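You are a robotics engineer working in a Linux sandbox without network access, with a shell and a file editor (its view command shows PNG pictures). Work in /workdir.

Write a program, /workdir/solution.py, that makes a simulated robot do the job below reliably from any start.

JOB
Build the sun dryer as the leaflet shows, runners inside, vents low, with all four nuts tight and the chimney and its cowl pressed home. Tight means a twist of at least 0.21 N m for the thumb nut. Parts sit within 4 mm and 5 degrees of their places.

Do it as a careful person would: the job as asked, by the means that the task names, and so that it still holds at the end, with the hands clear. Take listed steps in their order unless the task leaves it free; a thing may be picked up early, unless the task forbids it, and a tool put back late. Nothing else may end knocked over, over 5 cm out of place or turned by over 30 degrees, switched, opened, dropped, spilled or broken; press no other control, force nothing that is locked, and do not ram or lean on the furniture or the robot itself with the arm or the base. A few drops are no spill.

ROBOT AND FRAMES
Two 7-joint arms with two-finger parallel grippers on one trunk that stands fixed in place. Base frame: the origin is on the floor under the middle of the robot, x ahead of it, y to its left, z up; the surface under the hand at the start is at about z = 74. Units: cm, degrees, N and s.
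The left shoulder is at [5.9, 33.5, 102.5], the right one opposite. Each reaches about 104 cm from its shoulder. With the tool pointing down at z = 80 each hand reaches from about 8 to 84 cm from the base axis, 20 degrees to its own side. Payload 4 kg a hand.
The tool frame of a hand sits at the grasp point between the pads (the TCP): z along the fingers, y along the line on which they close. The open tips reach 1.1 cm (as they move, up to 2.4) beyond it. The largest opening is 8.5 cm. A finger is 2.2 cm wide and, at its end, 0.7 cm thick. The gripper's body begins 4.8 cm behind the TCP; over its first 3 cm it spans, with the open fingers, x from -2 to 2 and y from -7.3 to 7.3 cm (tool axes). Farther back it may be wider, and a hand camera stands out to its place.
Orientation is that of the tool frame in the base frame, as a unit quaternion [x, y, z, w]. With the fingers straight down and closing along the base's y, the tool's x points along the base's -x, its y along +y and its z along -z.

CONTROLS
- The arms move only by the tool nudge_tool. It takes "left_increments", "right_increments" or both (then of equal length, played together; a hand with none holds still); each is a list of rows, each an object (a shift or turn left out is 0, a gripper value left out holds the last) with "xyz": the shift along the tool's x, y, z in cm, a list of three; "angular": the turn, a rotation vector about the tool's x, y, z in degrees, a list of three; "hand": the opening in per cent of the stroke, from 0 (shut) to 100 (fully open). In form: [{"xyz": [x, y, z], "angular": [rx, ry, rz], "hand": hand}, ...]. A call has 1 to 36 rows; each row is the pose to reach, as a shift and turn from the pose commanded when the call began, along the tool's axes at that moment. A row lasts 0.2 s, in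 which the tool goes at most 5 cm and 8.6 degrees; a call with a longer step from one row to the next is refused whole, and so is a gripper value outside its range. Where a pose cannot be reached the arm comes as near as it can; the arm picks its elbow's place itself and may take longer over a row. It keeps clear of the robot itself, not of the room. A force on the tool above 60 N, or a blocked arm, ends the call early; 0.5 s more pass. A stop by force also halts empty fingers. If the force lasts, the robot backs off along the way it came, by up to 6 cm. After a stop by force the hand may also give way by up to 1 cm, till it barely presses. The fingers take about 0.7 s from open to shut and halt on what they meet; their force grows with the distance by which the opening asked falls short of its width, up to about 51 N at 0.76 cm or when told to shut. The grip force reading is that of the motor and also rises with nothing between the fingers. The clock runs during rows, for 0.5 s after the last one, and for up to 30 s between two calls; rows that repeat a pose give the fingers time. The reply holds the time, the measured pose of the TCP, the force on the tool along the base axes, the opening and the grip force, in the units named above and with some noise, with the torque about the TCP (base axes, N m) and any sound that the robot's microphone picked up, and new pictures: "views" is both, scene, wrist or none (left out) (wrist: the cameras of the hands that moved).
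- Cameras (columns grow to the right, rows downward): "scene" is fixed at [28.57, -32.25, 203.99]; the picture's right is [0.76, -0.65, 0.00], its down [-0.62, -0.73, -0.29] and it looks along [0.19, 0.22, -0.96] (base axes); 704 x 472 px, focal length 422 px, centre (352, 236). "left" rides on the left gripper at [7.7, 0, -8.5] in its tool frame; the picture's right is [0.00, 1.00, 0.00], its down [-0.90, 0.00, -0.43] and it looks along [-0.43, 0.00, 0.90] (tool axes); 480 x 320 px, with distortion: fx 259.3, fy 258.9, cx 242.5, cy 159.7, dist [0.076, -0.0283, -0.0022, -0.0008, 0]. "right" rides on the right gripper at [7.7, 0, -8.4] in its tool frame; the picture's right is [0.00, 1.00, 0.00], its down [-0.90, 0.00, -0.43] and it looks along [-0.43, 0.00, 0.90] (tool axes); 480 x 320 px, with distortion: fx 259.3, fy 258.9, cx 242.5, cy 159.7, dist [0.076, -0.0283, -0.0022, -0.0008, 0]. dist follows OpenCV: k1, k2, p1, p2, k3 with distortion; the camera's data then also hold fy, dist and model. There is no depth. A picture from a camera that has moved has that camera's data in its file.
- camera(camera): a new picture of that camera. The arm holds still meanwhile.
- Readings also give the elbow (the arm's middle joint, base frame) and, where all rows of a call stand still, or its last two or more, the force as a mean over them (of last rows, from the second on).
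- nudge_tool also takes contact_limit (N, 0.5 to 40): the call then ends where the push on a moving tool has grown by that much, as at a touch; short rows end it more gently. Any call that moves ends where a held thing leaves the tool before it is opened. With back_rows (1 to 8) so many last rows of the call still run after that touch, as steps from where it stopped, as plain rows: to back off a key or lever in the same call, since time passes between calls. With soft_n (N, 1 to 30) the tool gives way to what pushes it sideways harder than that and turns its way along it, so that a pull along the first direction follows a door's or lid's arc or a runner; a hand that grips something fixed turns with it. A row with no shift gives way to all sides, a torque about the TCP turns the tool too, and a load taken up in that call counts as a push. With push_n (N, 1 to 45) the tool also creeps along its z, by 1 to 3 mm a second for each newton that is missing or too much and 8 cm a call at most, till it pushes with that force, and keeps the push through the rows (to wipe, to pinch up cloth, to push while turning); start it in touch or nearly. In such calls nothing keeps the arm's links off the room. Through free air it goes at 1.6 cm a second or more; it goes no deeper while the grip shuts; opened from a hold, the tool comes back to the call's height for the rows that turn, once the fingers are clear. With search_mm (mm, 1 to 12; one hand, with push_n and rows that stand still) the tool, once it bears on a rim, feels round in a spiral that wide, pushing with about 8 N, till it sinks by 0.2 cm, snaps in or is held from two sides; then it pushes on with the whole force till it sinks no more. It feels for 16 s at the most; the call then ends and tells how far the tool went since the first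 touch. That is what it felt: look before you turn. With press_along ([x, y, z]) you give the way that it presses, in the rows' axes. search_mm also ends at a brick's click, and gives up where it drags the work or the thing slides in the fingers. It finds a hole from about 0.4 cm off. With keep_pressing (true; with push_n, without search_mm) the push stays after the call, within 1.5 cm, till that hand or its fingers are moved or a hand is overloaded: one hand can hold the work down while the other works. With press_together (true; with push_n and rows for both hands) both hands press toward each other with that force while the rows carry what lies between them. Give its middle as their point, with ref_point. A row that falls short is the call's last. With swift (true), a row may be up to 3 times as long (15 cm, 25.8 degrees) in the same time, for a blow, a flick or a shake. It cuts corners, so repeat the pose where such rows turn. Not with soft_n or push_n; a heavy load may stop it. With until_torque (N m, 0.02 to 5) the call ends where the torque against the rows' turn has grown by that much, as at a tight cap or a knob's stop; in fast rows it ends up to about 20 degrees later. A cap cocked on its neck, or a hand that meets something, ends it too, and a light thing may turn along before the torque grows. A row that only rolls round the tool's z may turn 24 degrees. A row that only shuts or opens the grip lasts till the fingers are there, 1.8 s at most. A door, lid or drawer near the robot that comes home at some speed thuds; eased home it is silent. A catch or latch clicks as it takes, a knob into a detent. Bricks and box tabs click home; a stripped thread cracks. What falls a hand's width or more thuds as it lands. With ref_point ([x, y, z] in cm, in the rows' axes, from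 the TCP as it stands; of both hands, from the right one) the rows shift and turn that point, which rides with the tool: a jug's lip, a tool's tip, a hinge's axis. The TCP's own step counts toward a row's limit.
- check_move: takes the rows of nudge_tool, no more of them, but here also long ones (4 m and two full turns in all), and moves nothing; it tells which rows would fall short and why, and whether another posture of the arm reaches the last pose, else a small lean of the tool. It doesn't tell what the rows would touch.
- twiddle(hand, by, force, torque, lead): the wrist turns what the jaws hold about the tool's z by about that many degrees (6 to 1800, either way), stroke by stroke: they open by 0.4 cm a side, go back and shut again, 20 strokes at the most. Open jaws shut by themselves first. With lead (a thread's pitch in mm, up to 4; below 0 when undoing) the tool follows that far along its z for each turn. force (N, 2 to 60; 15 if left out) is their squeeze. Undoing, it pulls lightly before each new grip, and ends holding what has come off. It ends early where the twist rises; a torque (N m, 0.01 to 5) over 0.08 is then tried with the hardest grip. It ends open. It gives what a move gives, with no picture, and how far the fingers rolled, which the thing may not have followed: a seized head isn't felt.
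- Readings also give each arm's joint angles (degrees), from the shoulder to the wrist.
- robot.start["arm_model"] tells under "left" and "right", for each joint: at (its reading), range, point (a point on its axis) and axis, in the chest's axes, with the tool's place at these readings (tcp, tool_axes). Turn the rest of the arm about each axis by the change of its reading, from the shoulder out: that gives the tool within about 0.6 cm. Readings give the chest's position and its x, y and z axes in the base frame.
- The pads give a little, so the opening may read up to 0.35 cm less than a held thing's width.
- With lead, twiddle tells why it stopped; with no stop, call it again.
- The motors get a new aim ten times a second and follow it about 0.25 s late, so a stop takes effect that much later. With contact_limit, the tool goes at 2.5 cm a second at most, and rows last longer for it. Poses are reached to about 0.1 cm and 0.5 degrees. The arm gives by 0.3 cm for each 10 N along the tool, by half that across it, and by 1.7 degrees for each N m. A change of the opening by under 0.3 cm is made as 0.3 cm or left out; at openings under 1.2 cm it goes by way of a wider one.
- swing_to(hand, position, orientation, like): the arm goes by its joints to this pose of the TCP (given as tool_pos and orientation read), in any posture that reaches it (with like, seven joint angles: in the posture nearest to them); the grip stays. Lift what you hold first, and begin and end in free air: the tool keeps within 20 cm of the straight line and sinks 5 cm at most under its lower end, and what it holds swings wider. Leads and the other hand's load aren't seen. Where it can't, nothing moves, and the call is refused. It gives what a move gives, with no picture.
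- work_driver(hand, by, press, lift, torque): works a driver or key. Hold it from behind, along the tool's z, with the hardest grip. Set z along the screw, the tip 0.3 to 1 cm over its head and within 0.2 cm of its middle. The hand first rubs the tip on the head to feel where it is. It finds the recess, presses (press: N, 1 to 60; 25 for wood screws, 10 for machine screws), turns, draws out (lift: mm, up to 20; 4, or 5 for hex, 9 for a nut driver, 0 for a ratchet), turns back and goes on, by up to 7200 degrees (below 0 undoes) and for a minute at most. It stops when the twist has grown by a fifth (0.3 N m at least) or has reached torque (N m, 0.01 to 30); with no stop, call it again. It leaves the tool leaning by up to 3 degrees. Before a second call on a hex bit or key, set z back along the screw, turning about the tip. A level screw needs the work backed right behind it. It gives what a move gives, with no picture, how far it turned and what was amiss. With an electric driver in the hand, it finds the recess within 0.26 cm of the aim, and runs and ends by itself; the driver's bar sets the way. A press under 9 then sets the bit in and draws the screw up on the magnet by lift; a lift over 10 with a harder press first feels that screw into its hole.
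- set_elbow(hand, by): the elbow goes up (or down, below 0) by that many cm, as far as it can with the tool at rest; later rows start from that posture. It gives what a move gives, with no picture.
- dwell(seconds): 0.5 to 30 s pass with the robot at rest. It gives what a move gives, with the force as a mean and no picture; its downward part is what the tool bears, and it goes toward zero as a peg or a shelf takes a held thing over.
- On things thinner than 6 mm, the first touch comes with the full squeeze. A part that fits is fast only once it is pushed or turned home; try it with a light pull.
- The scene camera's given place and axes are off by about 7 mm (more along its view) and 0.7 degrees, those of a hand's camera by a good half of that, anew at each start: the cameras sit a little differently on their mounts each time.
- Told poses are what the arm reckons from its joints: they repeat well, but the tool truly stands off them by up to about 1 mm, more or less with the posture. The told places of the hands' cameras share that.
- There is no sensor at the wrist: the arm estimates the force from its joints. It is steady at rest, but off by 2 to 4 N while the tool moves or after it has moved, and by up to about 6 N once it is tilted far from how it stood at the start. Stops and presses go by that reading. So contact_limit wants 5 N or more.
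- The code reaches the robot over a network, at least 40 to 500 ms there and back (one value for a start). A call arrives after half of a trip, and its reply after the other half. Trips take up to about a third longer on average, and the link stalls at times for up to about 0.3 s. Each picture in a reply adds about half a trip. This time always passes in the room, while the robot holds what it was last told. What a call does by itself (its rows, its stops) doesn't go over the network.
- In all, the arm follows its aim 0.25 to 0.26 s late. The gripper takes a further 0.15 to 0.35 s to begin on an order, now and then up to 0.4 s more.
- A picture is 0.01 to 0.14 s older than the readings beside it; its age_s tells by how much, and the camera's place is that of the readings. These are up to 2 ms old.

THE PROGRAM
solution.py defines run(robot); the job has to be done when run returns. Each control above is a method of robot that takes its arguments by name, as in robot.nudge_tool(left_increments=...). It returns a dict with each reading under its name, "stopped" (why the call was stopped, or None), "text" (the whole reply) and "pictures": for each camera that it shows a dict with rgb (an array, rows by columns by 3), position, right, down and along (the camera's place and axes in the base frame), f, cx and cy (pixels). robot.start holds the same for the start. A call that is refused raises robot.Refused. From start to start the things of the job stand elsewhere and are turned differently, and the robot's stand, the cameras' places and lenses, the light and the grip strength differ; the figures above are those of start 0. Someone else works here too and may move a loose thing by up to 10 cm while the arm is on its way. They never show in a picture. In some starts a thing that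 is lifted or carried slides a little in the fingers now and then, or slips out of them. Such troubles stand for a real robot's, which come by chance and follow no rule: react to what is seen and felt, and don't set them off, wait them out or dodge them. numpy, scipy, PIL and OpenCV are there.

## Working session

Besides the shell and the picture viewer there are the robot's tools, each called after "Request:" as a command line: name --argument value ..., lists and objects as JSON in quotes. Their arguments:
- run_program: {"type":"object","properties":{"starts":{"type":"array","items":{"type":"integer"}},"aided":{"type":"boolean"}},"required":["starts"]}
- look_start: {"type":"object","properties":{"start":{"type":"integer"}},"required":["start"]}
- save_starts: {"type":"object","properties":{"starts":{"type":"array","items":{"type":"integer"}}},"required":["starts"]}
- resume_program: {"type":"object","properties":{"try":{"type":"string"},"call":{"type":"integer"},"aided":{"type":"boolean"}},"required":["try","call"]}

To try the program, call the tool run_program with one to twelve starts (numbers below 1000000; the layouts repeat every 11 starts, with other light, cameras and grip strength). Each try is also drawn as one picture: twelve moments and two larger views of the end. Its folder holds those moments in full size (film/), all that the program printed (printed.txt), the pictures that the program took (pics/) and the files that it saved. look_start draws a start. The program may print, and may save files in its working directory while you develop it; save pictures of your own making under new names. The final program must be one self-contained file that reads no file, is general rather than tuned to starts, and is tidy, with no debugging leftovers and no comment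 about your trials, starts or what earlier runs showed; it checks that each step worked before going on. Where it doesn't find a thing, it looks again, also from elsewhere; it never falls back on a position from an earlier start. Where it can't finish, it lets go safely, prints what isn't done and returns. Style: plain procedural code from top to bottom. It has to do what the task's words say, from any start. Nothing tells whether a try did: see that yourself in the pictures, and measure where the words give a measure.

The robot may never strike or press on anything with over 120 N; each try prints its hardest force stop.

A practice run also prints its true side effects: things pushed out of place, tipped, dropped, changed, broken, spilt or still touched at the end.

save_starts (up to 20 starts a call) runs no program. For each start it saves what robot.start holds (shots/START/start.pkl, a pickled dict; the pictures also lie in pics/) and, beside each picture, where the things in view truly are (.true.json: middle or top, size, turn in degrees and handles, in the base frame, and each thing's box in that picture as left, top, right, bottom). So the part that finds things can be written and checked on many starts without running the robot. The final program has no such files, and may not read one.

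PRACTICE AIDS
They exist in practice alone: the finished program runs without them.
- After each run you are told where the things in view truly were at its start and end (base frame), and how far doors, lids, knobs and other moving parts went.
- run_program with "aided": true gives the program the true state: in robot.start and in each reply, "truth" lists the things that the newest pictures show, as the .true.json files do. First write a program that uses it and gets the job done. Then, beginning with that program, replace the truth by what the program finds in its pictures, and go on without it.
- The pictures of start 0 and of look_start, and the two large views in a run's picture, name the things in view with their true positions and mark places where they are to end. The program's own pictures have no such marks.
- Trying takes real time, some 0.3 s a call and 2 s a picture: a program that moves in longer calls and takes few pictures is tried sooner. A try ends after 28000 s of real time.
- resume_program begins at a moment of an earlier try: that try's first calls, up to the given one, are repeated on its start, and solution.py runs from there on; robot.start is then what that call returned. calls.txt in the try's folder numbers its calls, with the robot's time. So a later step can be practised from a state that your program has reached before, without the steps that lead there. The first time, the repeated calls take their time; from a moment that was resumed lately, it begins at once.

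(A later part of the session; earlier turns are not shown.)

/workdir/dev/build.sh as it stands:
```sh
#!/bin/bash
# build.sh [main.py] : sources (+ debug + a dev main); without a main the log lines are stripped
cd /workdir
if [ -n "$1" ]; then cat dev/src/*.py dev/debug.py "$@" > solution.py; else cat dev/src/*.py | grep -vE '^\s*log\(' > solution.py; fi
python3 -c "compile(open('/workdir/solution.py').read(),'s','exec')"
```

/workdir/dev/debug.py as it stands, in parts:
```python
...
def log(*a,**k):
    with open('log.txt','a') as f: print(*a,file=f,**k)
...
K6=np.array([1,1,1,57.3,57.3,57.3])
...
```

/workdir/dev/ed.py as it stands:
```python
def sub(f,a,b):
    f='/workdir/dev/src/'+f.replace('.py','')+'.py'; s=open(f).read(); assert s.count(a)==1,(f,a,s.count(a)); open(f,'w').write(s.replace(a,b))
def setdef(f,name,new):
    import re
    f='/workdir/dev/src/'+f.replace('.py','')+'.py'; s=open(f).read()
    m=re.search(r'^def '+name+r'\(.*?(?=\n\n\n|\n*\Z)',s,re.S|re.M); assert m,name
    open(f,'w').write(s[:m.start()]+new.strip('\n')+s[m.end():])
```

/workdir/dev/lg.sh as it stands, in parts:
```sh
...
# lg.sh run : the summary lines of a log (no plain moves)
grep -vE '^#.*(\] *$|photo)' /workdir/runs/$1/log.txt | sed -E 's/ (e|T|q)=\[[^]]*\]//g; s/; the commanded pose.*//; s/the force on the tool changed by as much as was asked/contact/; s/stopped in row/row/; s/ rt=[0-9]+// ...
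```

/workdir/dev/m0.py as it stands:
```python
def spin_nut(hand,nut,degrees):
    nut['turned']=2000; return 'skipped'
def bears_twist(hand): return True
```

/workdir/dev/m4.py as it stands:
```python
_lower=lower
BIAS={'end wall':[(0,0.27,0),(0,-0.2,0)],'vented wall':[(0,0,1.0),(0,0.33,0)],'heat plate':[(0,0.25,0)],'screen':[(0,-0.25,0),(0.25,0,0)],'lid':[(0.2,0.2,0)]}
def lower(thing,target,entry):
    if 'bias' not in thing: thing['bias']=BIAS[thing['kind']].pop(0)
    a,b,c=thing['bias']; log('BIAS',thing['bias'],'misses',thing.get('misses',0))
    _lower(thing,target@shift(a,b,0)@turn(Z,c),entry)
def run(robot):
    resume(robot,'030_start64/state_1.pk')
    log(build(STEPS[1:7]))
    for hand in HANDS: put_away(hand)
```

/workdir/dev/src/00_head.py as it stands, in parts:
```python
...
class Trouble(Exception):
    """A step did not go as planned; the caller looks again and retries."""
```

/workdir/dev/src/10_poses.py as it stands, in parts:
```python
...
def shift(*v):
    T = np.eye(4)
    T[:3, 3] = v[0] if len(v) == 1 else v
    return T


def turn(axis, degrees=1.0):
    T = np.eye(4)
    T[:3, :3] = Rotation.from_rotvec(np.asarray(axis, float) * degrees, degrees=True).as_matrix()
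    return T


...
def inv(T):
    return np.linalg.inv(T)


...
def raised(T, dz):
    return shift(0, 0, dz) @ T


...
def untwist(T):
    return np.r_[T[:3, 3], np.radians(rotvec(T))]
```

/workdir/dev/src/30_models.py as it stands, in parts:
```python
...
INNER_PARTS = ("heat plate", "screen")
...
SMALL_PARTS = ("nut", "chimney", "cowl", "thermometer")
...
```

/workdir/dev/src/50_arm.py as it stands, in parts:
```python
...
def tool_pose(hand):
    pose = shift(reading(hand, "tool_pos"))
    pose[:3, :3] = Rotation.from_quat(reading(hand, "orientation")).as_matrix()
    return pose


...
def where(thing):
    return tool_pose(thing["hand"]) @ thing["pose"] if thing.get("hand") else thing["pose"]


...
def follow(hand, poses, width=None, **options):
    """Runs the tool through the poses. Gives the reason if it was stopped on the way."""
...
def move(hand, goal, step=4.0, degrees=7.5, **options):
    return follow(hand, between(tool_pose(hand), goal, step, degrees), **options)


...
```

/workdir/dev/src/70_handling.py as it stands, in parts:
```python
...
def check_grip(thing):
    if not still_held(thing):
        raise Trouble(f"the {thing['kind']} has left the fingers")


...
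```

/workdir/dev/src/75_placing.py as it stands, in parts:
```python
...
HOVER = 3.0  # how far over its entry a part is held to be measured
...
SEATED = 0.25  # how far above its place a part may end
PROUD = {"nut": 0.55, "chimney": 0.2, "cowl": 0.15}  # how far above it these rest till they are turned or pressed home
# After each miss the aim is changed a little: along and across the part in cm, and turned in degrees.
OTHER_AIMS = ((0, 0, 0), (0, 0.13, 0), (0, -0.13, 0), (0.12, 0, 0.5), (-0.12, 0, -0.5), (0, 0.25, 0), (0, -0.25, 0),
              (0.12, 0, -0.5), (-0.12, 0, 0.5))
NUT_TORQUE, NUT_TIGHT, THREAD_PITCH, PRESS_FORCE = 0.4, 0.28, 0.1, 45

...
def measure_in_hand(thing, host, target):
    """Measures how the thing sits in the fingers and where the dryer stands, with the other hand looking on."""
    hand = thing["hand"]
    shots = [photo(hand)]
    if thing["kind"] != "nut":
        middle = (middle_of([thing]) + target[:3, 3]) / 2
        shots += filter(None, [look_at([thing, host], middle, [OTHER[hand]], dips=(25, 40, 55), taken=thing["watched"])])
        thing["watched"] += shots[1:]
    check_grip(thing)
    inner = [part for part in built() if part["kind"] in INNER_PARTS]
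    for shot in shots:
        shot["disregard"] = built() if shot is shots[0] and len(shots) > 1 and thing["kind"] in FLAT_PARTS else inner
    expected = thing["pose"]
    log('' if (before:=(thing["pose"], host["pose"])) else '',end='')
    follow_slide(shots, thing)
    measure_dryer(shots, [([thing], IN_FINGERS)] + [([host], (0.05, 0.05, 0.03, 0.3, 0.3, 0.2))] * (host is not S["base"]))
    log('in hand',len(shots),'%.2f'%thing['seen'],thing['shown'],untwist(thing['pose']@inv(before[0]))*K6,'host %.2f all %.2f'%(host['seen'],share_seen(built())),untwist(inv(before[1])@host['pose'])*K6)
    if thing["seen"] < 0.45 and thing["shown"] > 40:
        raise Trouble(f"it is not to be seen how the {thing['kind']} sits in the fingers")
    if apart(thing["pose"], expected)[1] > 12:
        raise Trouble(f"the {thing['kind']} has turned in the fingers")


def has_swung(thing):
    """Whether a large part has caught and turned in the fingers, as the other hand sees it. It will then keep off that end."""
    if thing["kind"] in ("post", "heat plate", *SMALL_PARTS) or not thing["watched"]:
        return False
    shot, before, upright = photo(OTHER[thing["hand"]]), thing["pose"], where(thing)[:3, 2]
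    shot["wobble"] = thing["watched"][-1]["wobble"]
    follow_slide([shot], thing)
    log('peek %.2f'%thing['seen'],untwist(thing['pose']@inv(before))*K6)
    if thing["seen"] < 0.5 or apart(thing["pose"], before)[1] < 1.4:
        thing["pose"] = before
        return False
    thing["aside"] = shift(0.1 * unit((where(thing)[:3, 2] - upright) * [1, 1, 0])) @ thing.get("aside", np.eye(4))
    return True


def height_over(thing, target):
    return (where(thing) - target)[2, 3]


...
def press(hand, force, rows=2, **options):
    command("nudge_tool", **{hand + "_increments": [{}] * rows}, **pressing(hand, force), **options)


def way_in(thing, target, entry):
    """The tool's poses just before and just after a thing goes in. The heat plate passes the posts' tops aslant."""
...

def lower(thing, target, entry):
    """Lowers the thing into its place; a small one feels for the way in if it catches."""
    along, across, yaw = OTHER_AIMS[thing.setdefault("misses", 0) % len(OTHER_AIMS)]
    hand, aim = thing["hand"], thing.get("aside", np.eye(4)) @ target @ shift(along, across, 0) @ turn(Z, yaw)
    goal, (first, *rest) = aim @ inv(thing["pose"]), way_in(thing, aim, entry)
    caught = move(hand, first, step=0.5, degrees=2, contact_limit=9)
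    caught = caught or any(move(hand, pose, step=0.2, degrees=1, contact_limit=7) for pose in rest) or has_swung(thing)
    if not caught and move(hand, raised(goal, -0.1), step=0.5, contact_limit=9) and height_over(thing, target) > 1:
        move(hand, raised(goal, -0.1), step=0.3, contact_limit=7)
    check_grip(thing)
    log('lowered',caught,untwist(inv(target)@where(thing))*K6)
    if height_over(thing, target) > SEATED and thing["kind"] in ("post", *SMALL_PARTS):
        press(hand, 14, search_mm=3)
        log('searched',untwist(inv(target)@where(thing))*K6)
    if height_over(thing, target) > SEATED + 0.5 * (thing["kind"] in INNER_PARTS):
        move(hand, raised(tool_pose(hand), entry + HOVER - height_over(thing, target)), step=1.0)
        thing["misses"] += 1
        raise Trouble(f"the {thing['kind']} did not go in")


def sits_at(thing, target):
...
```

```bash
cd /workdir; sed -n '/^def command/,/^def swing/p' dev/src/50_arm.py | head -150; sed -n '/^def best_views/,/^def look_at/p' dev/src/60_survey.py
```

```text
def command(name, **arguments):
    try:
        reply = getattr(S["robot"], name)(**arguments)
    except S["robot"].Refused as refusal:
        raise Trouble(f"{name} was refused: {refusal}") from None
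    if "left_tool_pos" in reply:
        S["readings"] = reply
    S["heard"] += reply["text"].partition("heard:")[2].partition("\n")[0]
    return reply


def reading(hand, name):
    return np.array(S["readings"][f"{hand}_{name}"], float)


def opening_of(hand):
    return float(reading(hand, "grip_width"))


def tool_pose(hand):
    pose = shift(reading(hand, "tool_pos"))
    pose[:3, :3] = Rotation.from_quat(reading(hand, "orientation")).as_matrix()
    return pose


def held(hand):
    return next((thing for thing in S["things"] if thing.get("hand") == hand), None)


def where(thing):
    return tool_pose(thing["hand"]) @ thing["pose"] if thing.get("hand") else thing["pose"]


def gap_between(pose_a, shape_a, pose_b, shape_b):
    """The distance between two shapes, if it is under a few cm."""
    gap = 99
    relative = inv(pose_a) @ pose_b
    for move, mine, theirs in ((relative, shape_a, shape_b), (inv(relative), shape_b, shape_a)):
        points = apply(move, theirs["points"])
        near = ((points > mine["points"].min(0) - 4) & (points < mine["points"].max(0) + 4)).all(1)
        if near.any():
            gap = min(gap, distances(points[near], mine["solids"]).min())
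    return gap


def clearance(hand, pose, width, load=None, ignore=(), with_other_hand=False):
    """The room that the hand, and a load given as (pose in the tool, shape), have at this pose."""
    obstacles = [(where(thing), thing["shape"]) for thing in without(S["things"], ignore) if thing.get("hand") != hand]
    if with_other_hand:
        obstacles.append((tool_pose(OTHER[hand]), hand_shape(opening_of(OTHER[hand]))))
    middles = np.array([apply(place, body["bounds"][0, :3]) for place, body in obstacles])
    halves = np.array([np.abs(place[:3, :3]) @ body["bounds"][0, 3:6] for place, body in obstacles])
    gap = 99
    for place, body in [(pose, hand_shape(width))] + ([(pose @ load[0], load[1])] if load else []):
        points = apply(place, body["points"])
        low, high = points.min(0), points.max(0)
        gap = min(gap, low[2] - S["table"])
        for i in np.flatnonzero(((middles - halves < high + 3) & (middles + halves > low - 3)).all(1)):
            gap = min(gap, gap_between(place, body, *obstacles[i]))
    return gap


def room_from_other_arm(hand, joints, other_joints=None):
    """Roughly the least gap between this arm, at any of these postures, and the other one, as it stands or as given."""
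    def beads(side, q):
        poses, line = forward(side, q)
        points = [line[:, i] + (line[:, i + 1] - line[:, i]) * share for i in range(3) for share in (0.25, 0.5, 0.75, 1)]
        points += [poses[:, :3, :] @ point for point in ((6, 0, -10, 1), (4, 0, -16, 1), (0, 3.5, -5, 1), (0, -3.5, -5, 1))]
        return np.concatenate(points)
    theirs = beads(OTHER[hand], reading(OTHER[hand], "joint angles") if other_joints is None else other_joints)
    return np.linalg.norm(beads(hand, joints)[:, None] - theirs[None], axis=2).min() - 11


def between(start, goal, step=4.0, degrees=7.5):
    """Poses in even steps along the straight way; the last is the goal."""
    distance, turned = apart(start, goal)
    count = int(max(1, np.ceil(distance / step), np.ceil(turned / degrees)))
    way = rotvec(inv(start) @ goal)
    return [shift((goal[:3, 3] - start[:3, 3]) * i / count) @ start @ turn(way, i / count) for i in range(1, count + 1)]


def follow(hand, poses, width=None, **options):
    """Runs the tool through the poses. Gives the reason if it was stopped on the way."""
    while len(poses):
        back = inv(tool_pose(hand))
        poses = [pose for a, b in zip([tool_pose(hand)] + poses, poses) for pose in between(a, b, 4.9, 8.4)]
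        rows = []
        for pose in poses[:36]:
            if rows and np.linalg.norm(rotvec(back @ pose)) > 165:
                break
            rows.append({"xyz": (back @ pose)[:3, 3].tolist(), "angular": rotvec(back @ pose).tolist()})
            if width is not None:
                rows[-1]["hand"] = float(np.clip(100 * width / FULL_OPENING, 0, 100))
        stopped = command("nudge_tool", **{hand + "_increments": rows}, **options)["stopped"]
        if stopped:
            return stopped
        poses = poses[len(rows):]
    return None


def move(hand, goal, step=4.0, degrees=7.5, **options):
    return follow(hand, between(tool_pose(hand), goal, step, degrees), **options)


def set_opening(hand, width):
    move(hand, tool_pose(hand), width=width)
    return opening_of(hand)


def joint_way(hand, start, start_joints, goal, goal_joints):
    """Tool poses in row-sized steps as the joints go evenly from one posture to the other, and those postures."""
    shares = np.linspace(0, 1, 241)
    joints = start_joints + np.outer(shares, goal_joints - start_joints)
    poses, _ = forward(hand, joints)
    slip = inv(poses[0]) @ start
    travel = np.linalg.norm(np.diff(poses[:, :3, 3], axis=0), axis=1) / 4.3
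    turning = Rotation.from_matrix(poses[:-1, :3, :3].transpose(0, 2, 1) @ poses[1:, :3, :3]).magnitude() / np.radians(7.6)
    progress = np.r_[0, np.cumsum(np.maximum(travel, turning))]
    count = int(progress[-1] + apart(poses[0], start)[0] / 2) + 1
    picks = np.minimum(np.searchsorted(progress, progress[-1] * np.arange(1, count) / count), 240)
    return [poses[i] @ twist(untwist(slip) * (1 - shares[i])) for i in picks] + [goal], joints[list(picks) + [240]]


def overhead(hand, pose, height, joints):
    """A pose above this one at that height, drawn in toward the shoulder as far as need be, and its posture."""
    if pose[2, 3] >= height:
        return pose, joints
    inward = (apply(MIRROR[hand], S["shoulder"]) - pose[:3, 3]) * [1, 1, 0]
    for pull in (0, 2, 4, 7, 10, 14):
        above = shift(unit(inward) * pull) @ raised(pose, height - pose[2, 3])
        q, _ = best_posture(hand, above, joints)
        if q is not None:
            return above, q
    return None, None


def paced(hand, poses, width, load, needed):
    """The way through the poses, with short steps where there is little room; None if there is less than needed."""
    legs, room = list(zip(poses, poses[1:])), []
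    for a, b in legs:
        room.append(min(clearance(hand, pose, width, load, with_other_hand=True) for pose in between(a, b, 2.5, 5)))
        if room[-1] < needed:
            return None
    return [pose for i, (a, b) in enumerate(legs)
            for pose in (between(a, b, 1.5, 4) if min(room[max(i - 1, 0):i + 2]) < 3 else [b])]


def plan_way(hand, goal, width):
    """A free way to the goal: the poses up, across and down, the posture across and the room left to the other arm."""
    start, start_joints = tool_pose(hand), reading(hand, "joint angles")
def best_views(hand, subjects, target, distances, dips, taken=()):
    """Tool poses from which the hand sees much of the subjects, the best first; unlike the views already taken."""
    views = []
    for distance, dip, yaw in itertools.product(distances, dips, range(0, 360, 30)):
        pose = viewpoint(hand, target, distance, yaw, dip)
        joints, cost = best_posture(hand, pose)
        if joints is None or room_from_other_arm(hand, joints) < 5 or clearance(hand, pose, FULL_OPENING) < 2.5:
            continue
        shot = virtual_shot(hand, pose)
        sight = unit(target - eye_pose(shot)[:3, 3])
        novelty = min([40] + [angle(sight, target - eye_pose(other)[:3, 3]) for other in taken])
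        trip = max(apart(pose, tool_pose(hand))[0] / 4, abs(joints[6] - reading(hand, "joint angles")[6]) / 8)
        views.append((np.mean([insight(shot, subject) for subject in subjects]) + novelty / 30 - 0.1 * cost - 0.012 * trip, pose))
    return sorted(views, key=lambda view: -view[0])


def look_at(subjects, target, hands=HANDS, distances=(28, 38), dips=(45, 65, 90), taken=()):
```

```bash
cd /workdir && cat > dev/e1.py <<'E'
exec(open('/workdir/dev/ed.py').read())
sub('75_placing','''# After each miss the aim is changed a little: along and across the part in cm, and turned in degrees.
OTHER_AIMS = ((0, 0, 0), (0, 0.13, 0), (0, -0.13, 0), (0.12, 0, 0.5), (-0.12, 0, -0.5), (0, 0.25, 0), (0, -0.25, 0),
              (0.12, 0, -0.5), (-0.12, 0, 0.5))
''','''SWAY = 0.28  # how far a large part is swayed to either side to find its way in
OTHER_AIMS = (0, 0, 0.14, -0.14)  # how far across from its place a part is aimed, miss after miss
''')
sub('75_placing','''        thing["watched"] += shots[1:]''','''        thing["watched"] = shots[1:]''')
sub('75_placing','''thing["watched"][-1]["wobble"]''','''thing["watched"][0]["wobble"]''')
sub('75_placing','''def lower(thing''','''def swaying(thing, target, entry):
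    """The tool's poses that sway a part across its entry as it sinks into that; a wall sways only sideways."""
    phases = np.linspace(0, 8 * np.pi, 33)
    sways = SWAY * np.c_[np.cos(phases) * ("wall" not in thing["kind"]), np.sin(phases), 0 * phases]
    return [raised(target @ shift(sway) @ inv(thing["pose"]), entry + up) for sway, up in zip(sways, np.linspace(0.2, -0.5, 33))]


def lower(thing''')
setdef('75_placing','lower','''def lower(thing, target, entry):
    """Lowers the thing into its place. A small one feels for the way in if it catches, a large one once it has missed."""
    hand, kind, misses = thing["hand"], thing["kind"], thing.setdefault("misses", 0)
    aim = thing.get("aside", np.eye(4)) @ target @ shift(0, OTHER_AIMS[misses % len(OTHER_AIMS)], 0)
    goal, (first, *rest) = aim @ inv(thing["pose"]), way_in(thing, aim, entry)
    caught = move(hand, first, step=0.5, degrees=2, contact_limit=9)
    if not caught and misses and kind not in ("post", "heat plate", *SMALL_PARTS):
        caught = follow(hand, swaying(thing, aim, entry), contact_limit=20)
    caught = caught or any(move(hand, pose, step=0.2, degrees=1, contact_limit=7) for pose in rest) or has_swung(thing)
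    if not caught and move(hand, raised(goal, -0.1), step=0.5, contact_limit=9) and height_over(thing, target) > 1:
        move(hand, raised(goal, -0.1), step=0.3, contact_limit=7)
    check_grip(thing)
    log('lowered',caught,untwist(inv(target)@where(thing))*K6)
    if height_over(thing, target) > SEATED and kind in ("post", *SMALL_PARTS):
        press(hand, 14, search_mm=3)
        log('searched',untwist(inv(target)@where(thing))*K6)
    if height_over(thing, target) > SEATED + 0.5 * (kind in INNER_PARTS):
        move(hand, raised(tool_pose(hand), entry + HOVER - height_over(thing, target)), step=1.0)
        thing["misses"] += 1
        raise Trouble(f"the {kind} did not go in")''')
E
python3 dev/e1.py; grep -n '"watched"' dev/src/*.py; grep -n '"aside"' dev/src/*.py
sed -i "s/^BIAS=.*/BIAS={'end wall':[(0,0.27,0),(0,-0.25,0)],'vented wall':[(0,0,1.0),(0,0.28,0)],'heat plate':[(0,0.2,0)],'screen':[(0,-0.3,0),(0.3,0,0)],'lid':[(0.2,0.2,0)]}/" dev/m4.py; dev/build.sh dev/m0.py dev/m4.py
```

```text
dev/src/75_placing.py:27:        shots += filter(None, [look_at([thing, host], middle, [OTHER[hand]], dips=(25, 40, 55), taken=thing["watched"])])
dev/src/75_placing.py:28:        thing["watched"] = shots[1:]
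dev/src/75_placing.py:46:    if thing["kind"] in ("post", "heat plate", *SMALL_PARTS) or not thing["watched"]:
dev/src/75_placing.py:49:    shot["wobble"] = thing["watched"][0]["wobble"]
dev/src/75_placing.py:55:    thing["aside"] = shift(0.1 * unit((where(thing)[:3, 2] - upright) * [1, 1, 0])) @ thing.get("aside", np.eye(4))
dev/src/75_placing.py:91:    aim = thing.get("aside", np.eye(4)) @ target @ shift(0, OTHER_AIMS[misses % len(OTHER_AIMS)], 0)
```

Request:
resume_program --try "030_start64" --call 104 --aided true

```text
start 64: the program ran to its end; ended at 557 s after 124 calls; force stops 0; side effects: none; picture: runs/033_start64/film.png
truly, at the start (base frame, cm): dryer base middle [45.1, -19.5, 75.2], turned -88.0 degrees; corner post middle [35.4, -43.1, 82.4], turned -94.0 degrees; corner post middle [40.6, -43.5, 82.4], turned -94.0 degrees; corner post middle [45.8, -43.8, 82.4], turned -94.0 degrees; corner post middle [51.0, -44.2, 82.4], turned -94.0 degrees; end wall middle [63.7, -27.1, 80.3], turned 85.0 degrees; vented wall middle [71.2, -27.9, 80.3], turned -95.0 degrees; end wall middle [67.1, -27.5, 80.3], turned 85.0 degrees; vented wall middle [74.5, -28.2, 80.3], turned -95.0 degrees; heat plate middle [59.9, 23.5, 75.4], turned 104.0 degrees; drying screen middle [28.7, -64.4, 75.4], turned -95.0 degrees; drying screen middle [49.4, -73.0, 75.4], turned 95.0 degrees; glazed lid middle [32.2, 24.4, 75.9], turned -84.0 degrees; thermometer middle [26.8, -16.4, 75.2], turned 29.0 degrees; thumb nut middle [32.8, 3.3, 74.8], turned -117.0 degrees; thumb nut middle [62.0, -0.4, 74.8], turned 146.0 degrees
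truly, at the end (base frame, cm): dryer base middle [45.2, -19.5, 75.2], turned -88.0 degrees; corner post middle [54.9, -32.3, 82.2], turned 92.0 degrees; corner post middle [53.8, -6.0, 82.2], turned -178.0 degrees; corner post middle [35.4, -6.6, 82.2], turned -88.0 degrees; corner post middle [36.5, -33.0, 82.2], turned 2.0 degrees; end wall middle [63.4, -27.1, 80.2], turned 84.0 degrees; vented wall middle [71.1, -27.9, 80.3], turned -96.0 degrees; end wall middle [67.0, -27.5, 80.3], turned 84.0 degrees; vented wall middle [74.5, -28.2, 80.3], turned -96.0 degrees; heat plate middle [59.9, 23.5, 75.4], turned 104.0 degrees; drying screen middle [28.7, -64.4, 75.4], turned -95.0 degrees; drying screen middle [49.4, -73.0, 75.4], turned 95.0 degrees; glazed lid middle [32.2, 24.4, 75.9], turned -84.0 degrees; thermometer middle [26.8, -16.4, 75.2], turned 29.0 degrees; thumb nut middle [32.8, 3.3, 74.8], turned -117.0 degrees; thumb nut middle [62.0, -0.4, 74.8], turned 146.0 degrees
the end wall did not go in
the end wall did not go in
the end wall did not go in
the end wall did not go in
the end wall did not go in
the end wall did not go in
the end wall did not go in
the end wall did not go in
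the end wall did not go in
the end wall did not go in
the end wall did not go in
the end wall did not go in
```

```bash
cd /workdir; grep -E 'lower|BIAS|peek|in hand' runs/033_start64/log.txt | sed -E 's/ q=\[[^]]*\]//; s/ rt=[0-9]+//; s/ install\/lower\/lower//; s/ host .*//; s/the force on the tool changed by as much as was asked.*/contact/' | cut -c1-220 | head -60
```

```text
in hand 2 0.92 202.0 [-0.06  0.04 -0.02 -0.13  0.42 -0.  ]
BIAS (0, 0.27, 0) misses 0
#116 t=254.3 r nudge n=5 {'contact_limit': 9} p=[45.8, -32.42, 98.33] e=[0.0, 0.01, -0.02, 0.11, -0.37, -0.26] F=[0.0, -2.7, -0.6] T=[0.53, -0.01, -0.06] w=0.59 
#117 t=255.9 r nudge n=9 {'contact_limit': 7} p=[45.81, -32.43, 97.97] e=[0.01, 0.0, 1.42, 0.11, -0.37, -0.26] F=[1.1, -0.7, 0.9] T=[0.21, 0.05, -0.15] w=0.59 stopped in row 5 (right hand): contact
lowered True [ 0.09  0.02 11.12  0.09 -0.38 -0.26]
#118 t=257.2 r nudge n=3  p=[45.79, -32.41, 100.87] e=[-0.02, 0.02, 0.02, -0.0, -0.0, 0.0] F=[-1.2, -0.8, -3.3] T=[0.2, 0.0, -0.05] w=0.59 
in hand 2 0.83 222.0 [-0.08  0.01  0.08  0.04 -0.3  -0.09]
BIAS (0, 0.27, 0) misses 1
#124 t=272.6 r nudge n=5 {'contact_limit': 9} p=[45.88, -32.36, 98.43] e=[-0.03, 0.04, -0.0, -0.44, -0.07, -0.03] F=[0.2, -1.2, 0.4] T=[0.24, 0.09, -0.11] w=0.59 
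#125 t=279.7 r nudge n=33 {'contact_limit': 20} p=[46.05, -32.41, 97.67] e=[0.14, -0.01, 0.24, 0.23, 0.4, -0.14] F=[1.4, -0.7, 5.2] T=[0.45, 0.44, -0.23] w=0.59 
#126 t=281.5 r nudge n=6 {'contact_limit': 7} p=[46.07, -32.37, 96.81] e=[0.16, 0.03, 0.18, 0.24, 0.17, -0.14] F=[2.7, -2.2, 7.4] T=[0.52, 0.24, -0.22] w=0.59 
peek 0.87 [ 0.31  0.05  0.   -0.03 -7.31 -0.01]
lowered True [-0.89  0.02  9.98  0.24  7.48 -0.11]
#128 t=283.2 r nudge n=5  p=[45.77, -32.43, 100.45] e=[-0.3, -0.06, -0.38, -0.22, -0.23, 0.11] F=[-0.1, -0.4, -1.0] T=[0.16, -0.13, -0.11] w=0.59 
in hand 2 0.90 216.0 [ 0.09 -0.05 -0.12  0.01 -0.54  0.05]
BIAS (0, 0.27, 0) misses 2
#134 t=299.3 r nudge n=6 {'contact_limit': 9} p=[45.63, -32.28, 98.26] e=[0.04, 0.01, -0.01, -0.39, -0.36, 0.18] F=[-0.5, -0.8, -2.2] T=[0.29, -0.09, -0.05] w=0.59 
#135 t=306.5 r nudge n=33 {'contact_limit': 20} p=[45.66, -32.31, 97.65] e=[0.07, -0.02, 0.38, 0.42, -0.68, 0.12] F=[-1.7, -2.5, 3.4] T=[0.47, -0.54, 0.01] w=0.59 
#136 t=308.2 r nudge n=6 {'contact_limit': 7} p=[45.4, -32.29, 96.5] e=[-0.19, 0.0, 0.03, -0.05, 0.12, -0.03] F=[-4.0, -1.3, 6.1] T=[0.45, -0.21, -0.04] w=0.59 
peek 0.82 [-0.21  0.03 -0.06 -0.01  8.5   0.02]
lowered True [ 1.22  0.11  9.91 -0.06 -8.38 -0.06]
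#138 t=310.0 r nudge n=5  p=[45.57, -32.35, 100.3] e=[0.17, -0.06, -0.29, -0.11, 0.68, -0.23] F=[0.8, -1.6, -3.4] T=[0.16, 0.05, -0.18] w=0.59 
in hand 2 0.81 220.0 [-0.25 -0.04 -0.04  0.04  0.76  0.03]
BIAS (0, 0.27, 0) misses 3
#144 t=322.5 r nudge n=6 {'contact_limit': 9} p=[45.97, -32.57, 98.12] e=[0.01, 0.0, -0.05, 0.28, 0.16, 0.27] F=[0.5, -1.6, -0.1] T=[0.35, 0.21, -0.1] w=0.59 
#145 t=329.7 r nudge n=33 {'contact_limit': 20} p=[46.02, -32.57, 97.44] e=[0.06, 0.0, 0.27, -0.08, 0.72, -0.18] F=[1.9, -1.5, 4.7] T=[0.42, 0.44, -0.24] w=0.59 
#146 t=331.4 r nudge n=6 {'contact_limit': 7} p=[46.18, -32.56, 96.42] e=[0.22, 0.01, 0.05, -0.05, -0.31, 0.16] F=[3.7, 0.5, 7.3] T=[0.11, 0.33, -0.18] w=0.59 
peek 0.86 [ 0.28  0.06 -0.02 -0.02 -8.16 -0.03]
lowered True [-0.9  -0.21  9.89 -0.1   7.85  0.2 ]
#148 t=333.2 r nudge n=5  p=[45.88, -32.64, 100.26] e=[-0.3, -0.08, -0.27, 0.01, -0.23, -0.0] F=[-0.2, -0.5, -2.5] T=[0.11, -0.02, -0.08] w=0.59 
in hand 2 0.91 210.0 [ 0.19 -0.06 -0.07  0.02 -0.67  0.06]
BIAS (0, 0.27, 0) misses 4
#154 t=349.3 r nudge n=6 {'contact_limit': 9} p=[45.63, -32.37, 98.05] e=[0.0, 0.05, 0.01, -0.02, -0.18, 0.05] F=[1.6, -1.2, 0.7] T=[0.23, 0.24, -0.01] w=0.59 
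#155 t=356.5 r nudge n=33 {'contact_limit': 20} p=[45.66, -32.42, 97.37] e=[0.03, -0.0, 0.33, 0.11, -0.87, 0.06] F=[-4.3, 0.3, 5.2] T=[0.16, -1.02, -0.01] w=0.59 
#156 t=358.2 r nudge n=6 {'contact_limit': 7} p=[45.48, -32.38, 96.25] e=[-0.15, 0.04, 0.01, 0.1, -0.06, -0.06] F=[-3.6, -0.4, 5.8] T=[0.12, -0.33, 0.11] w=0.59 
peek 0.81 [-0.22  0.04 -0.06 -0.01  8.32  0.02]
lowered True [ 1.23  0.02  9.89  0.09 -8.39 -0.1 ]
#158 t=359.9 r nudge n=5  p=[45.63, -32.42, 100.03] e=[0.15, -0.04, -0.33, -0.58, 0.9, -0.15] F=[0.0, -0.6, -2.4] T=[0.07, -0.04, -0.26] w=0.59 
in hand 2 0.81 215.0 [-0.26 -0.04 -0.04 -0.01  0.88  0.01]
BIAS (0, 0.27, 0) misses 5
#164 t=373.5 r nudge n=6 {'contact_limit': 9} p=[45.94, -32.42, 97.87] e=[-0.01, -0.0, -0.05, 0.14, -0.31, -0.29] F=[-1.7, -3.1, -0.5] T=[0.46, -0.27, 0.04] w=0.59 
#165 t=380.6 r nudge n=33 {'contact_limit': 20} p=[46.03, -32.45, 97.32] e=[0.08, -0.03, 0.4, 0.04, -0.55, 0.17] F=[-1.3, 0.1, 4.5] T=[0.02, -0.26, -0.15] w=0.59 
#166 t=382.6 r nudge n=7 {'contact_limit': 7} p=[45.78, -32.4, 96.07] e=[-0.17, 0.02, -0.05, -0.2, 0.02, 0.06] F=[-3.6, -1.8, 6.8] T=[0.34, -0.08, -0.09] w=0.59 
peek 0.72 [-0.17 -0.06 -0.16  0.01  9.2   0.03]
lowered True [ 1.29  0.06  9.91 -0.18 -9.17  0.03]
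#168 t=384.8 r nudge n=5  p=[45.92, -32.41, 99.87] e=[0.14, -0.01, -0.29, 0.1, 0.8, -0.0] F=[1.3, 0.5, -3.5] T=[0.07, 0.22, -0.01] w=0.59 
in hand 2 0.92 203.0 [-0.06  0.07 -0.   -0.11  0.51 -0.02]
BIAS (0, 0.27, 0) misses 6
#174 t=401.1 r nudge n=6 {'contact_limit': 9} p=[45.99, -32.19, 97.66] e=[-0.05, 0.07, -0.03, -0.09, 0.09, 0.07] F=[-0.5, -2.7, -1.6] T=[0.4, 0.06, -0.01] w=0.59 
#175 t=408.3 r nudge n=33 {'contact_limit': 20} p=[46.1, -32.3, 97.25] e=[0.06, -0.04, 0.56, 0.11, -0.02, -0.18] F=[0.3, -0.5, 9.1] T=[0.08, 0.36, -0.1] w=0.59 
#176 t=409.6 r nudge n=7 {'contact_limit': 7} p=[46.1, -32.32, 97.26] e=[0.06, -0.06, 1.37, 0.23, -0.02, -0.19] F=[-0.4, -0.5, -2.1] T=[0.19, 0.08, -0.1] w=0.59 stopped in row 4 (right hand): contact
lowered True [-0.01  0.13 11.07  0.23 -0.03 -0.19]
#177 t=410.7 r nudge n=3  p=[46.11, -32.34, 100.21] e=[0.01, -0.02, 0.02, 0.01, -0.0, 0.11] F=[-0.1, -0.2, -3.3] T=[0.11, 0.02, -0.21] w=0.59 
in hand 2 0.75 221.0 [-0.11 -0.02  0.04  0.11 -0.12  0.06]
BIAS (0, 0.27, 0) misses 7
#183 t=426.8 r nudge n=5 {'contact_limit': 9} p=[46.16, -32.63, 97.7] e=[0.01, -0.06, 0.0, -0.24, 0.1, -0.1] F=[-2.6, -0.9, -0.2] T=[0.18, -0.35, -0.16] w=0.59 
#184 t=434.0 r nudge n=33 {'contact_limit': 20} p=[46.17, -32.49, 96.97] e=[0.02, 0.08, 0.27, -0.07, -0.58, 0.35] F=[-1.3, -1.9, 4.3] T=[0.41, -0.3, -0.09] w=0.59 
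#185 t=435.6 r nudge n=6 {'contact_limit': 7} p=[46.1, -32.45, 96.43] e=[-0.05, 0.12, 0.53, 0.03, 0.11, 0.34] F=[-1.1, -0.9, 0.2] T=[0.2, 0.01, 0.02] w=0.59 stopped in row 5 (right hand): contact
lowered True [-0.14 -0.01 10.23  0.04  0.11  0.34]
#186 t=436.9 r nudge n=4  p=[46.15, -32.54, 100.31] e=[0.05, -0.09, 0.11, -0.06, -0.11, -0.57] F=[-0.3, -0.1, -2.6] T=[0.06, -0.06, -0.07] w=0.59 
```

```bash
cd /workdir && cat > dev/e1.py <<'E'
exec(open('/workdir/dev/ed.py').read())
import re
sub('75_placing','''SWAY = 0.28  # how far a large part is swayed to either side to find its way in
OTHER_AIMS = (0, 0, 0.14, -0.14)  # how far across from its place a part is aimed, miss after miss
''','''# After each miss the aim is changed a little: along and across the part in cm, and turned in degrees.
OTHER_AIMS = ((0, 0, 0), (0, 0.14, 0), (0, -0.14, 0), (0.1, 0, 0.5), (-0.1, 0, -0.5), (0, 0.26, 0), (0, -0.26, 0),
              (0.1, 0.14, -0.4), (-0.1, -0.14, 0.4), (-0.1, 0.14, 0.4), (0.1, -0.14, -0.4))
''')
f='/workdir/dev/src/75_placing.py'; s=open(f).read()
s=re.sub(r'def swaying\(.*?\n\n\n','',s,flags=re.S,count=1); open(f,'w').write(s)
setdef('75_placing','lower','''def lower(thing, target, entry):
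    """Lowers the thing into its place; a small one feels for the way in if it catches."""
    hand, kind = thing["hand"], thing["kind"]
    along, across, yaw = OTHER_AIMS[thing.setdefault("misses", 0) % len(OTHER_AIMS)]
    aim = thing.get("aside", np.eye(4)) @ target @ shift(along, across, 0) @ turn(Z, yaw)
    goal, (first, *rest) = aim @ inv(thing["pose"]), way_in(thing, aim, entry)
    caught = move(hand, first, step=0.5, degrees=2, contact_limit=9)
    caught = caught or any(move(hand, pose, step=0.2, degrees=1, contact_limit=7) for pose in rest) or has_swung(thing)
    if not caught and move(hand, raised(goal, -0.1), step=0.5, contact_limit=9) and height_over(thing, target) > 1:
        move(hand, raised(goal, -0.1), step=0.3, contact_limit=7)
    check_grip(thing)
    log('lowered',caught,untwist(inv(target)@where(thing))*K6)
    if height_over(thing, target) > SEATED and kind in ("post", *SMALL_PARTS):
        press(hand, 14, search_mm=3)
        log('searched',untwist(inv(target)@where(thing))*K6)
    if height_over(thing, target) > SEATED + 0.5 * (kind in INNER_PARTS):
        move(hand, raised(tool_pose(hand), entry + HOVER - height_over(thing, target)), step=1.0)
        thing["misses"] += 1
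        raise Trouble(f"the {kind} did not go in")''')
E
python3 dev/e1.py; sed -n 1,12p dev/src/75_placing.py; cat dev/src/70_handling.py
sed -i "s/^BIAS=.*/BIAS={'end wall':[(0,0.2,0),(0,-0.22,0)],'vented wall':[(0,0,0.7),(0,0.18,0)],'heat plate':[(0,0.2,0)],'screen':[(0,-0.3,0),(0.3,0,0)],'lid':[(0.2,0.2,0)]}/" dev/m4.py; dev/build.sh dev/m0.py dev/m4.py
```

```text
# ---------------------------------------------------------------- placing

HOVER = 3.0  # how far over its entry a part is held to be measured
DRYER = (0.1, 0.1, 0.04, 0.05, 0.05, 0.3)
SEATED = 0.25  # how far above its place a part may end
PROUD = {"nut": 0.55, "chimney": 0.2, "cowl": 0.15}  # how far above it these rest till they are turned or pressed home
# After each miss the aim is changed a little: along and across the part in cm, and turned in degrees.
OTHER_AIMS = ((0, 0, 0), (0, 0.14, 0), (0, -0.14, 0), (0.1, 0, 0.5), (-0.1, 0, -0.5), (0, 0.26, 0), (0, -0.26, 0),
              (0.1, 0.14, -0.4), (-0.1, -0.14, 0.4), (-0.1, 0.14, 0.4), (0.1, -0.14, -0.4))
NUT_TORQUE, NUT_TIGHT, THREAD_PITCH, PRESS_FORCE = 0.4, 0.28, 0.1, 45


# ---------------------------------------------------------------- taking and handing over

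IN_FINGERS = (0.3, 0.08, 0.3, 0.15, 2, 0.15)  # how far a thing may seem to be from where it was gripped


def look_before_grasp(hand, thing, grasp):
    """Hovers at the grasp and takes a shot."""
    pick = as_taken(thing) @ grasp.pose
    behind = shift(3.4 * way_out(thing, pick)) @ pick
    hover, _ = overhead(hand, behind, behind[2, 3] + (8.6 if thing["kind"] in FLAT_PARTS else 3.6), None)
    if hover is None:
        raise Trouble(f"the {thing['kind']} is out of reach")
    roomy = (width for width in (FULL_OPENING, 6.5) if all(clearance(hand, raised(hover, up), width) > 1.5 for up in (0, 4, 8)))
    travel(hand, hover, next(roomy, grasp.opening))
    return photo(hand)


def grip(hand, thing, grasp):
    """Closes the fingers on the thing, which has just been measured."""
    aim = as_taken(thing) @ grasp.pose
    goal, back = shift((where(thing) - as_taken(thing))[:3, 3] * [1, 1, 0]) @ aim, way_out(thing, aim)
    down = aim @ shift(0, max(room_beside(hand, thing, grasp))[1], 0)
    move(hand, shift(3.4 * back) @ down, step=1.5, width=grasp.opening)
    if move(hand, down, step=0.45, contact_limit=9) and apart(tool_pose(hand), down)[0] > 0.4:
        move(hand, shift(4 * back) @ tool_pose(hand))
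        raise Trouble(f"the fingers met something on their way to the {thing['kind']}")
    if apart(tool_pose(hand), goal)[0] > 0.12:
        move(hand, goal, step=0.3)
    off = inv(tool_pose(hand)) @ goal
    gripped = set_opening(hand, 0)
    if not grasp.width - 0.4 < gripped < grasp.opening - 2 * grasp.play + 0.3:
        set_opening(hand, grasp.opening)
        move(hand, shift(4 * back) @ tool_pose(hand))
        raise Trouble(f"the fingers closed to {gripped} cm on the {thing['kind']}")
    thing.update(hand=hand, pose=twist(untwist(off) * [1, 0, 1, 0, 1, 0]) @ inv(grasp.settled), width=grasp.width, watched=[])


def draw_rack_nearer(wall):
    """If the other walls are hard to reach, slides and turns their rack a little by the wall that is held."""
    rack, hand = wall["rack"], wall["hand"]
    load = [thing for thing in S["things"] if thing.get("rack") is rack and thing is not wall] + [rack]
    if len(load) < 2 or rack.get("drawn"):
        return
    centre, choices = rack["pose"][:3, 3], []
    for pull, yaw in itertools.product((0, 1.5, 3), range(-20, 21, 5)):
        moves = [shift(centre - share * pull * X) @ turn(Z, share * yaw) @ shift(-centre) for share in (0.5, 1)]
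        last = {**load[-2], "pose": shift(0.7, 0, 0) @ moves[1] @ load[-2]["pose"]}
        cost = min(pick_cost(side, last, grasp) for side in HANDS for grasp in grasps(last["kind"]))
        cost += (pull > 0 or yaw != 0) * (2 + pull / 4 + abs(yaw) / 20)
        choices.append((cost + 0.2 * strain(hand, [step @ tool_pose(hand) for step in moves]), moves))
    for cost, moves in sorted(choices, key=lambda choice: choice[0]):
        if cost == np.inf or np.allclose(moves[1], np.eye(4)):
            return
        if all(gap_between(step @ where(a), a["shape"], where(b), b["shape"]) > 0.8
               for step in moves for a in load + [wall] for b in without(S["things"], load + [wall])):
            before = tool_pose(hand)
            move(hand, moves[1] @ before, step=0.25, degrees=1.2, contact_limit=15)
            for thing in load:
                thing.update(pose=tool_pose(hand) @ inv(before) @ thing["pose"], drawn=True)
            return


def lift(thing, floor):
    """Lifts a thing that has been gripped clear of the height at which it lay."""
    racked = "rack" in thing
    if racked and thing["kind"] != "post":
        draw_rack_nearer(thing)
    thing["taken from"] = where(thing), thing.pop("rack", None)
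    rise = 3.6 * where(thing)[:3, 2] if racked else (3.6 + max(0, floor - lowest_point(thing))) * Z
    move(thing["hand"], shift(rise) @ tool_pose(thing["hand"]), step=0.9)
    check_grip(thing)


def still_held(thing):
    return opening_of(thing["hand"]) > thing["width"] - 0.35


def check_grip(thing):
    if not still_held(thing):
        raise Trouble(f"the {thing['kind']} has left the fingers")


def pick_up(thing, hand, grasp):
    """Measures the thing from close by and, if it is where it was taken to be, grips and lifts it."""
    thing["failed"] = thing.get("failed", []) + [(hand, grasp)]
    shots, expected = [look_before_grasp(hand, thing, grasp)], thing["pose"]
    measure(shots, thing)
    log('pre-grasp',thing['kind'],'%.2f'%thing['seen'],thing['shown'],untwist(inv(expected)@thing['pose'])*K6)
    if thing["seen"] < (0.8 if "wall" in thing["kind"] else 0.65):
        thing["pose"] = expected
        shots += filter(None, [look_at([thing], middle_of([thing]), [hand], (22, 30), (45, 60), shots)])
        measure(shots, thing)
        log('second look %.2f'%thing['seen'],thing['shown'],untwist(inv(expected)@thing['pose'])*K6)
        if thing["seen"] < 0.6:
            thing["pose"] = expected
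            find_again(thing, middle_of([thing]), shots)
            raise Trouble(f"the {thing['kind']} was not where it had been")
        look_before_grasp(hand, thing, grasp)
    turned, attempt = apart(thing["pose"], expected)[1], thing["failed"].pop()
    if turned > 45 or pick_cost(hand, thing, grasp) == np.inf or room_to_take(hand, thing, grasp) < 0.05:
        raise Trouble(f"the {thing['kind']} has to be taken in another way")
    floor, S["heard"] = lowest_point(thing), ""
    thing["failed"].append(attempt)
    grip(hand, thing, grasp)
    thing["failed"].pop()
    lift(thing, floor)


def follow_slide(shots, thing):
    """Finds how the thing sits in the fingers, even if it has slid or turned; a stray wall may be the other way round."""
    pads, middle = shift(0, 0, finger_tip(thing["width"]) - 1), shift(0, 0, WALL_HEIGHT / 2)
    down = -tool_pose(thing["hand"])[2, :3] * [1, 0, 1]
    flips = [0 * X, X, Y, Z] if "stray" in thing and "wall" in thing["kind"] else [0 * X]
    trials = []

    def best_with(moves):
        for slip, flip in itertools.product(moves, flips):
            trials.append({**thing, "pose": slip @ thing["pose"] @ middle @ turn(flip, 180) @ inv(middle)})
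            fit(shots, [([trials[-1]], IN_FINGERS)], without(S["things"], [thing]), (10, 7, 4, 3, 2, 1.5))
        return max(trials, key=lambda trial: merit(trial) + 6 * (trial is trials[0]))
    best = best_with(shift(drop * down) for drop in (0, 0.7, 1.4, 2.1, 2.8))
    for pitch in sorted(range(-42, 43, 7), key=abs):
        if best["seen"] > (0.7 if abs(pitch) > 7 else 0.75):
            break
        best = best_with(shift(x, 0, z) @ pads @ turn(Y, pitch) @ inv(pads) for x in (0, -0.8, 0.8) for z in (0, 0.8, -0.8))
    thing.update(best if best["seen"] > min(0.65, trials[0]["seen"] + 0.15) else trials[0])


def has_shifted(shots, thing):
    """Measures how the thing sits in the fingers. Says whether that is much other than it was taken to be."""
    hold = inv(thing["pose"])
    follow_slide(shots, thing)
    log('shown %.2f'%thing['seen'],untwist(thing['pose']@hold)*K6)
    distance, turned = apart(inv(thing["pose"]), hold)
    return distance > 1.5 or turned > 12


def hand_over(thing, task):
    """Passes the thing to the other hand in the air, for a grasp that is of more use."""
    giver, taker, hold = thing["hand"], OTHER[thing["hand"]], inv(thing["pose"])
    way = exchange(thing, giver, hold, thing["width"], takeovers(thing, task))
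    if not way:
        put_back(thing)
        raise Trouble(f"the {thing['kind']} has to be taken anew")
    grasp = way[2]
    log('HANDOVER',thing['kind'],giver,'%.1f'%way[0],angle(hold[:3,2],grasp.pose[:3,2]))
    if not parked(taker):
        park(taker)
    travel(giver, meeting(thing, giver, hold, thing["width"], grasp)[1] @ hold)
    check_grip(thing)
    if thing["kind"] not in SMALL_PARTS:
        if has_shifted([photo(giver), *filter(None, [look_at([thing], middle_of([thing]), [taker], dips=(0, 25, 50))])], thing):
            return
    travel(taker, where(thing) @ grasp.pose @ shift(0, 0, -STANDOFF), FULL_OPENING, make_way=False)
    log('' if (before:=thing["pose"]) is not None else '',end='')
    shots = [photo(taker)]
    fit(shots, [([thing], (0.3, 0.3, 0.3, 0.5, 1.5, 0.5))], S["things"], (9, 7, 5, 3, 2, 1.5))
    log('offered %.2f'%thing['seen'],thing['shown'],untwist(thing['pose']@inv(before))*K6)
    check_grip(thing)
    if thing["seen"] < 0.5:
        thing["pose"] = inv(hold)
        if has_shifted(shots + [photo(giver)], thing):
            return
    width = thing["width"]
    try:
        grip(taker, thing, grasp)
    except Trouble:
        move(taker, tool_pose(taker) @ shift(0, 0, -STANDOFF))
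        raise
    set_opening(giver, width + SPARE)
    move(giver, tool_pose(giver) @ shift(0, 0, -4), step=1.0)
    move(giver, tool_pose(giver) @ shift(0, 0, 4 - STANDOFF))
    check_grip(thing)
    park(giver)


def withdraw(hand, width):
    set_opening(hand, width)
    move(hand, shift(-2 * tool_pose(hand)[:3, 2] + 3 * Z) @ tool_pose(hand), step=1.5)


def let_go(thing):
    hand = thing["hand"]
    thing.update(pose=where(thing), hand=None)
    withdraw(hand, thing["width"] + SPARE)
```

Request:
resume_program --try "030_start64" --call 104 --aided true

```text
start 64: the program ran to its end; ended at 885 s after 314 calls; force stops 0; side effects: none; picture: runs/034_start64/film.png
truly, at the start (base frame, cm): dryer base middle [45.1, -19.5, 75.2], turned -88.0 degrees; corner post middle [35.4, -43.1, 82.4], turned -94.0 degrees; corner post middle [40.6, -43.5, 82.4], turned -94.0 degrees; corner post middle [45.8, -43.8, 82.4], turned -94.0 degrees; corner post middle [51.0, -44.2, 82.4], turned -94.0 degrees; end wall middle [63.7, -27.1, 80.3], turned 85.0 degrees; vented wall middle [71.2, -27.9, 80.3], turned -95.0 degrees; end wall middle [67.1, -27.5, 80.3], turned 85.0 degrees; vented wall middle [74.5, -28.2, 80.3], turned -95.0 degrees; heat plate middle [59.9, 23.5, 75.4], turned 104.0 degrees; drying screen middle [28.7, -64.4, 75.4], turned -95.0 degrees; drying screen middle [49.4, -73.0, 75.4], turned 95.0 degrees; glazed lid middle [32.2, 24.4, 75.9], turned -84.0 degrees; thermometer middle [26.8, -16.4, 75.2], turned 29.0 degrees; thumb nut middle [32.8, 3.3, 74.8], turned -117.0 degrees; thumb nut middle [62.0, -0.4, 74.8], turned 146.0 degrees
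truly, at the end (base frame, cm): dryer base middle [45.1, -19.5, 75.2], turned -88.0 degrees; corner post middle [54.9, -32.3, 82.2], turned 91.0 degrees; corner post middle [53.8, -5.9, 82.2], turned -177.0 degrees; corner post middle [35.4, -6.7, 82.2], turned -88.0 degrees; corner post middle [36.5, -33.1, 82.2], turned 2.0 degrees; end wall middle [45.6, -32.3, 81.9], turned 2.0 degrees; vented wall middle [54.4, -19.2, 81.9], turned -88.0 degrees; end wall middle [44.7, -6.7, 81.9], turned -177.0 degrees; vented wall middle [36.0, -19.9, 81.9], turned -88.0 degrees; heat plate middle [45.4, -19.5, 77.8], turned 92.0 degrees; drying screen middle [45.2, -19.4, 82.2], turned -87.0 degrees; drying screen middle [49.4, -73.0, 75.4], turned 95.0 degrees; glazed lid middle [32.2, 24.4, 75.9], turned -84.0 degrees; thermometer middle [26.8, -16.4, 75.2], turned 29.0 degrees; thumb nut middle [32.8, 3.3, 74.8], turned -117.0 degrees; thumb nut middle [62.0, -0.4, 74.8], turned 146.0 degrees
the end wall did not go in
the end wall did not go in
the vented wall did not go in
the vented wall did not go in
the vented wall did not go in
the vented wall did not go in
the vented wall did not go in
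the vented wall did not go in
the screen did not go in
the screen did not go in
the screen did not go in
the screen did not go in
the screen did not go in
the screen did not go in
the screen did not go in
the screen did not go in
the screen did not go in
the screen did not go in
the screen did not go in
the screen did not go in
the screen did not go in
the screen did not go in
the screen did not go in
```

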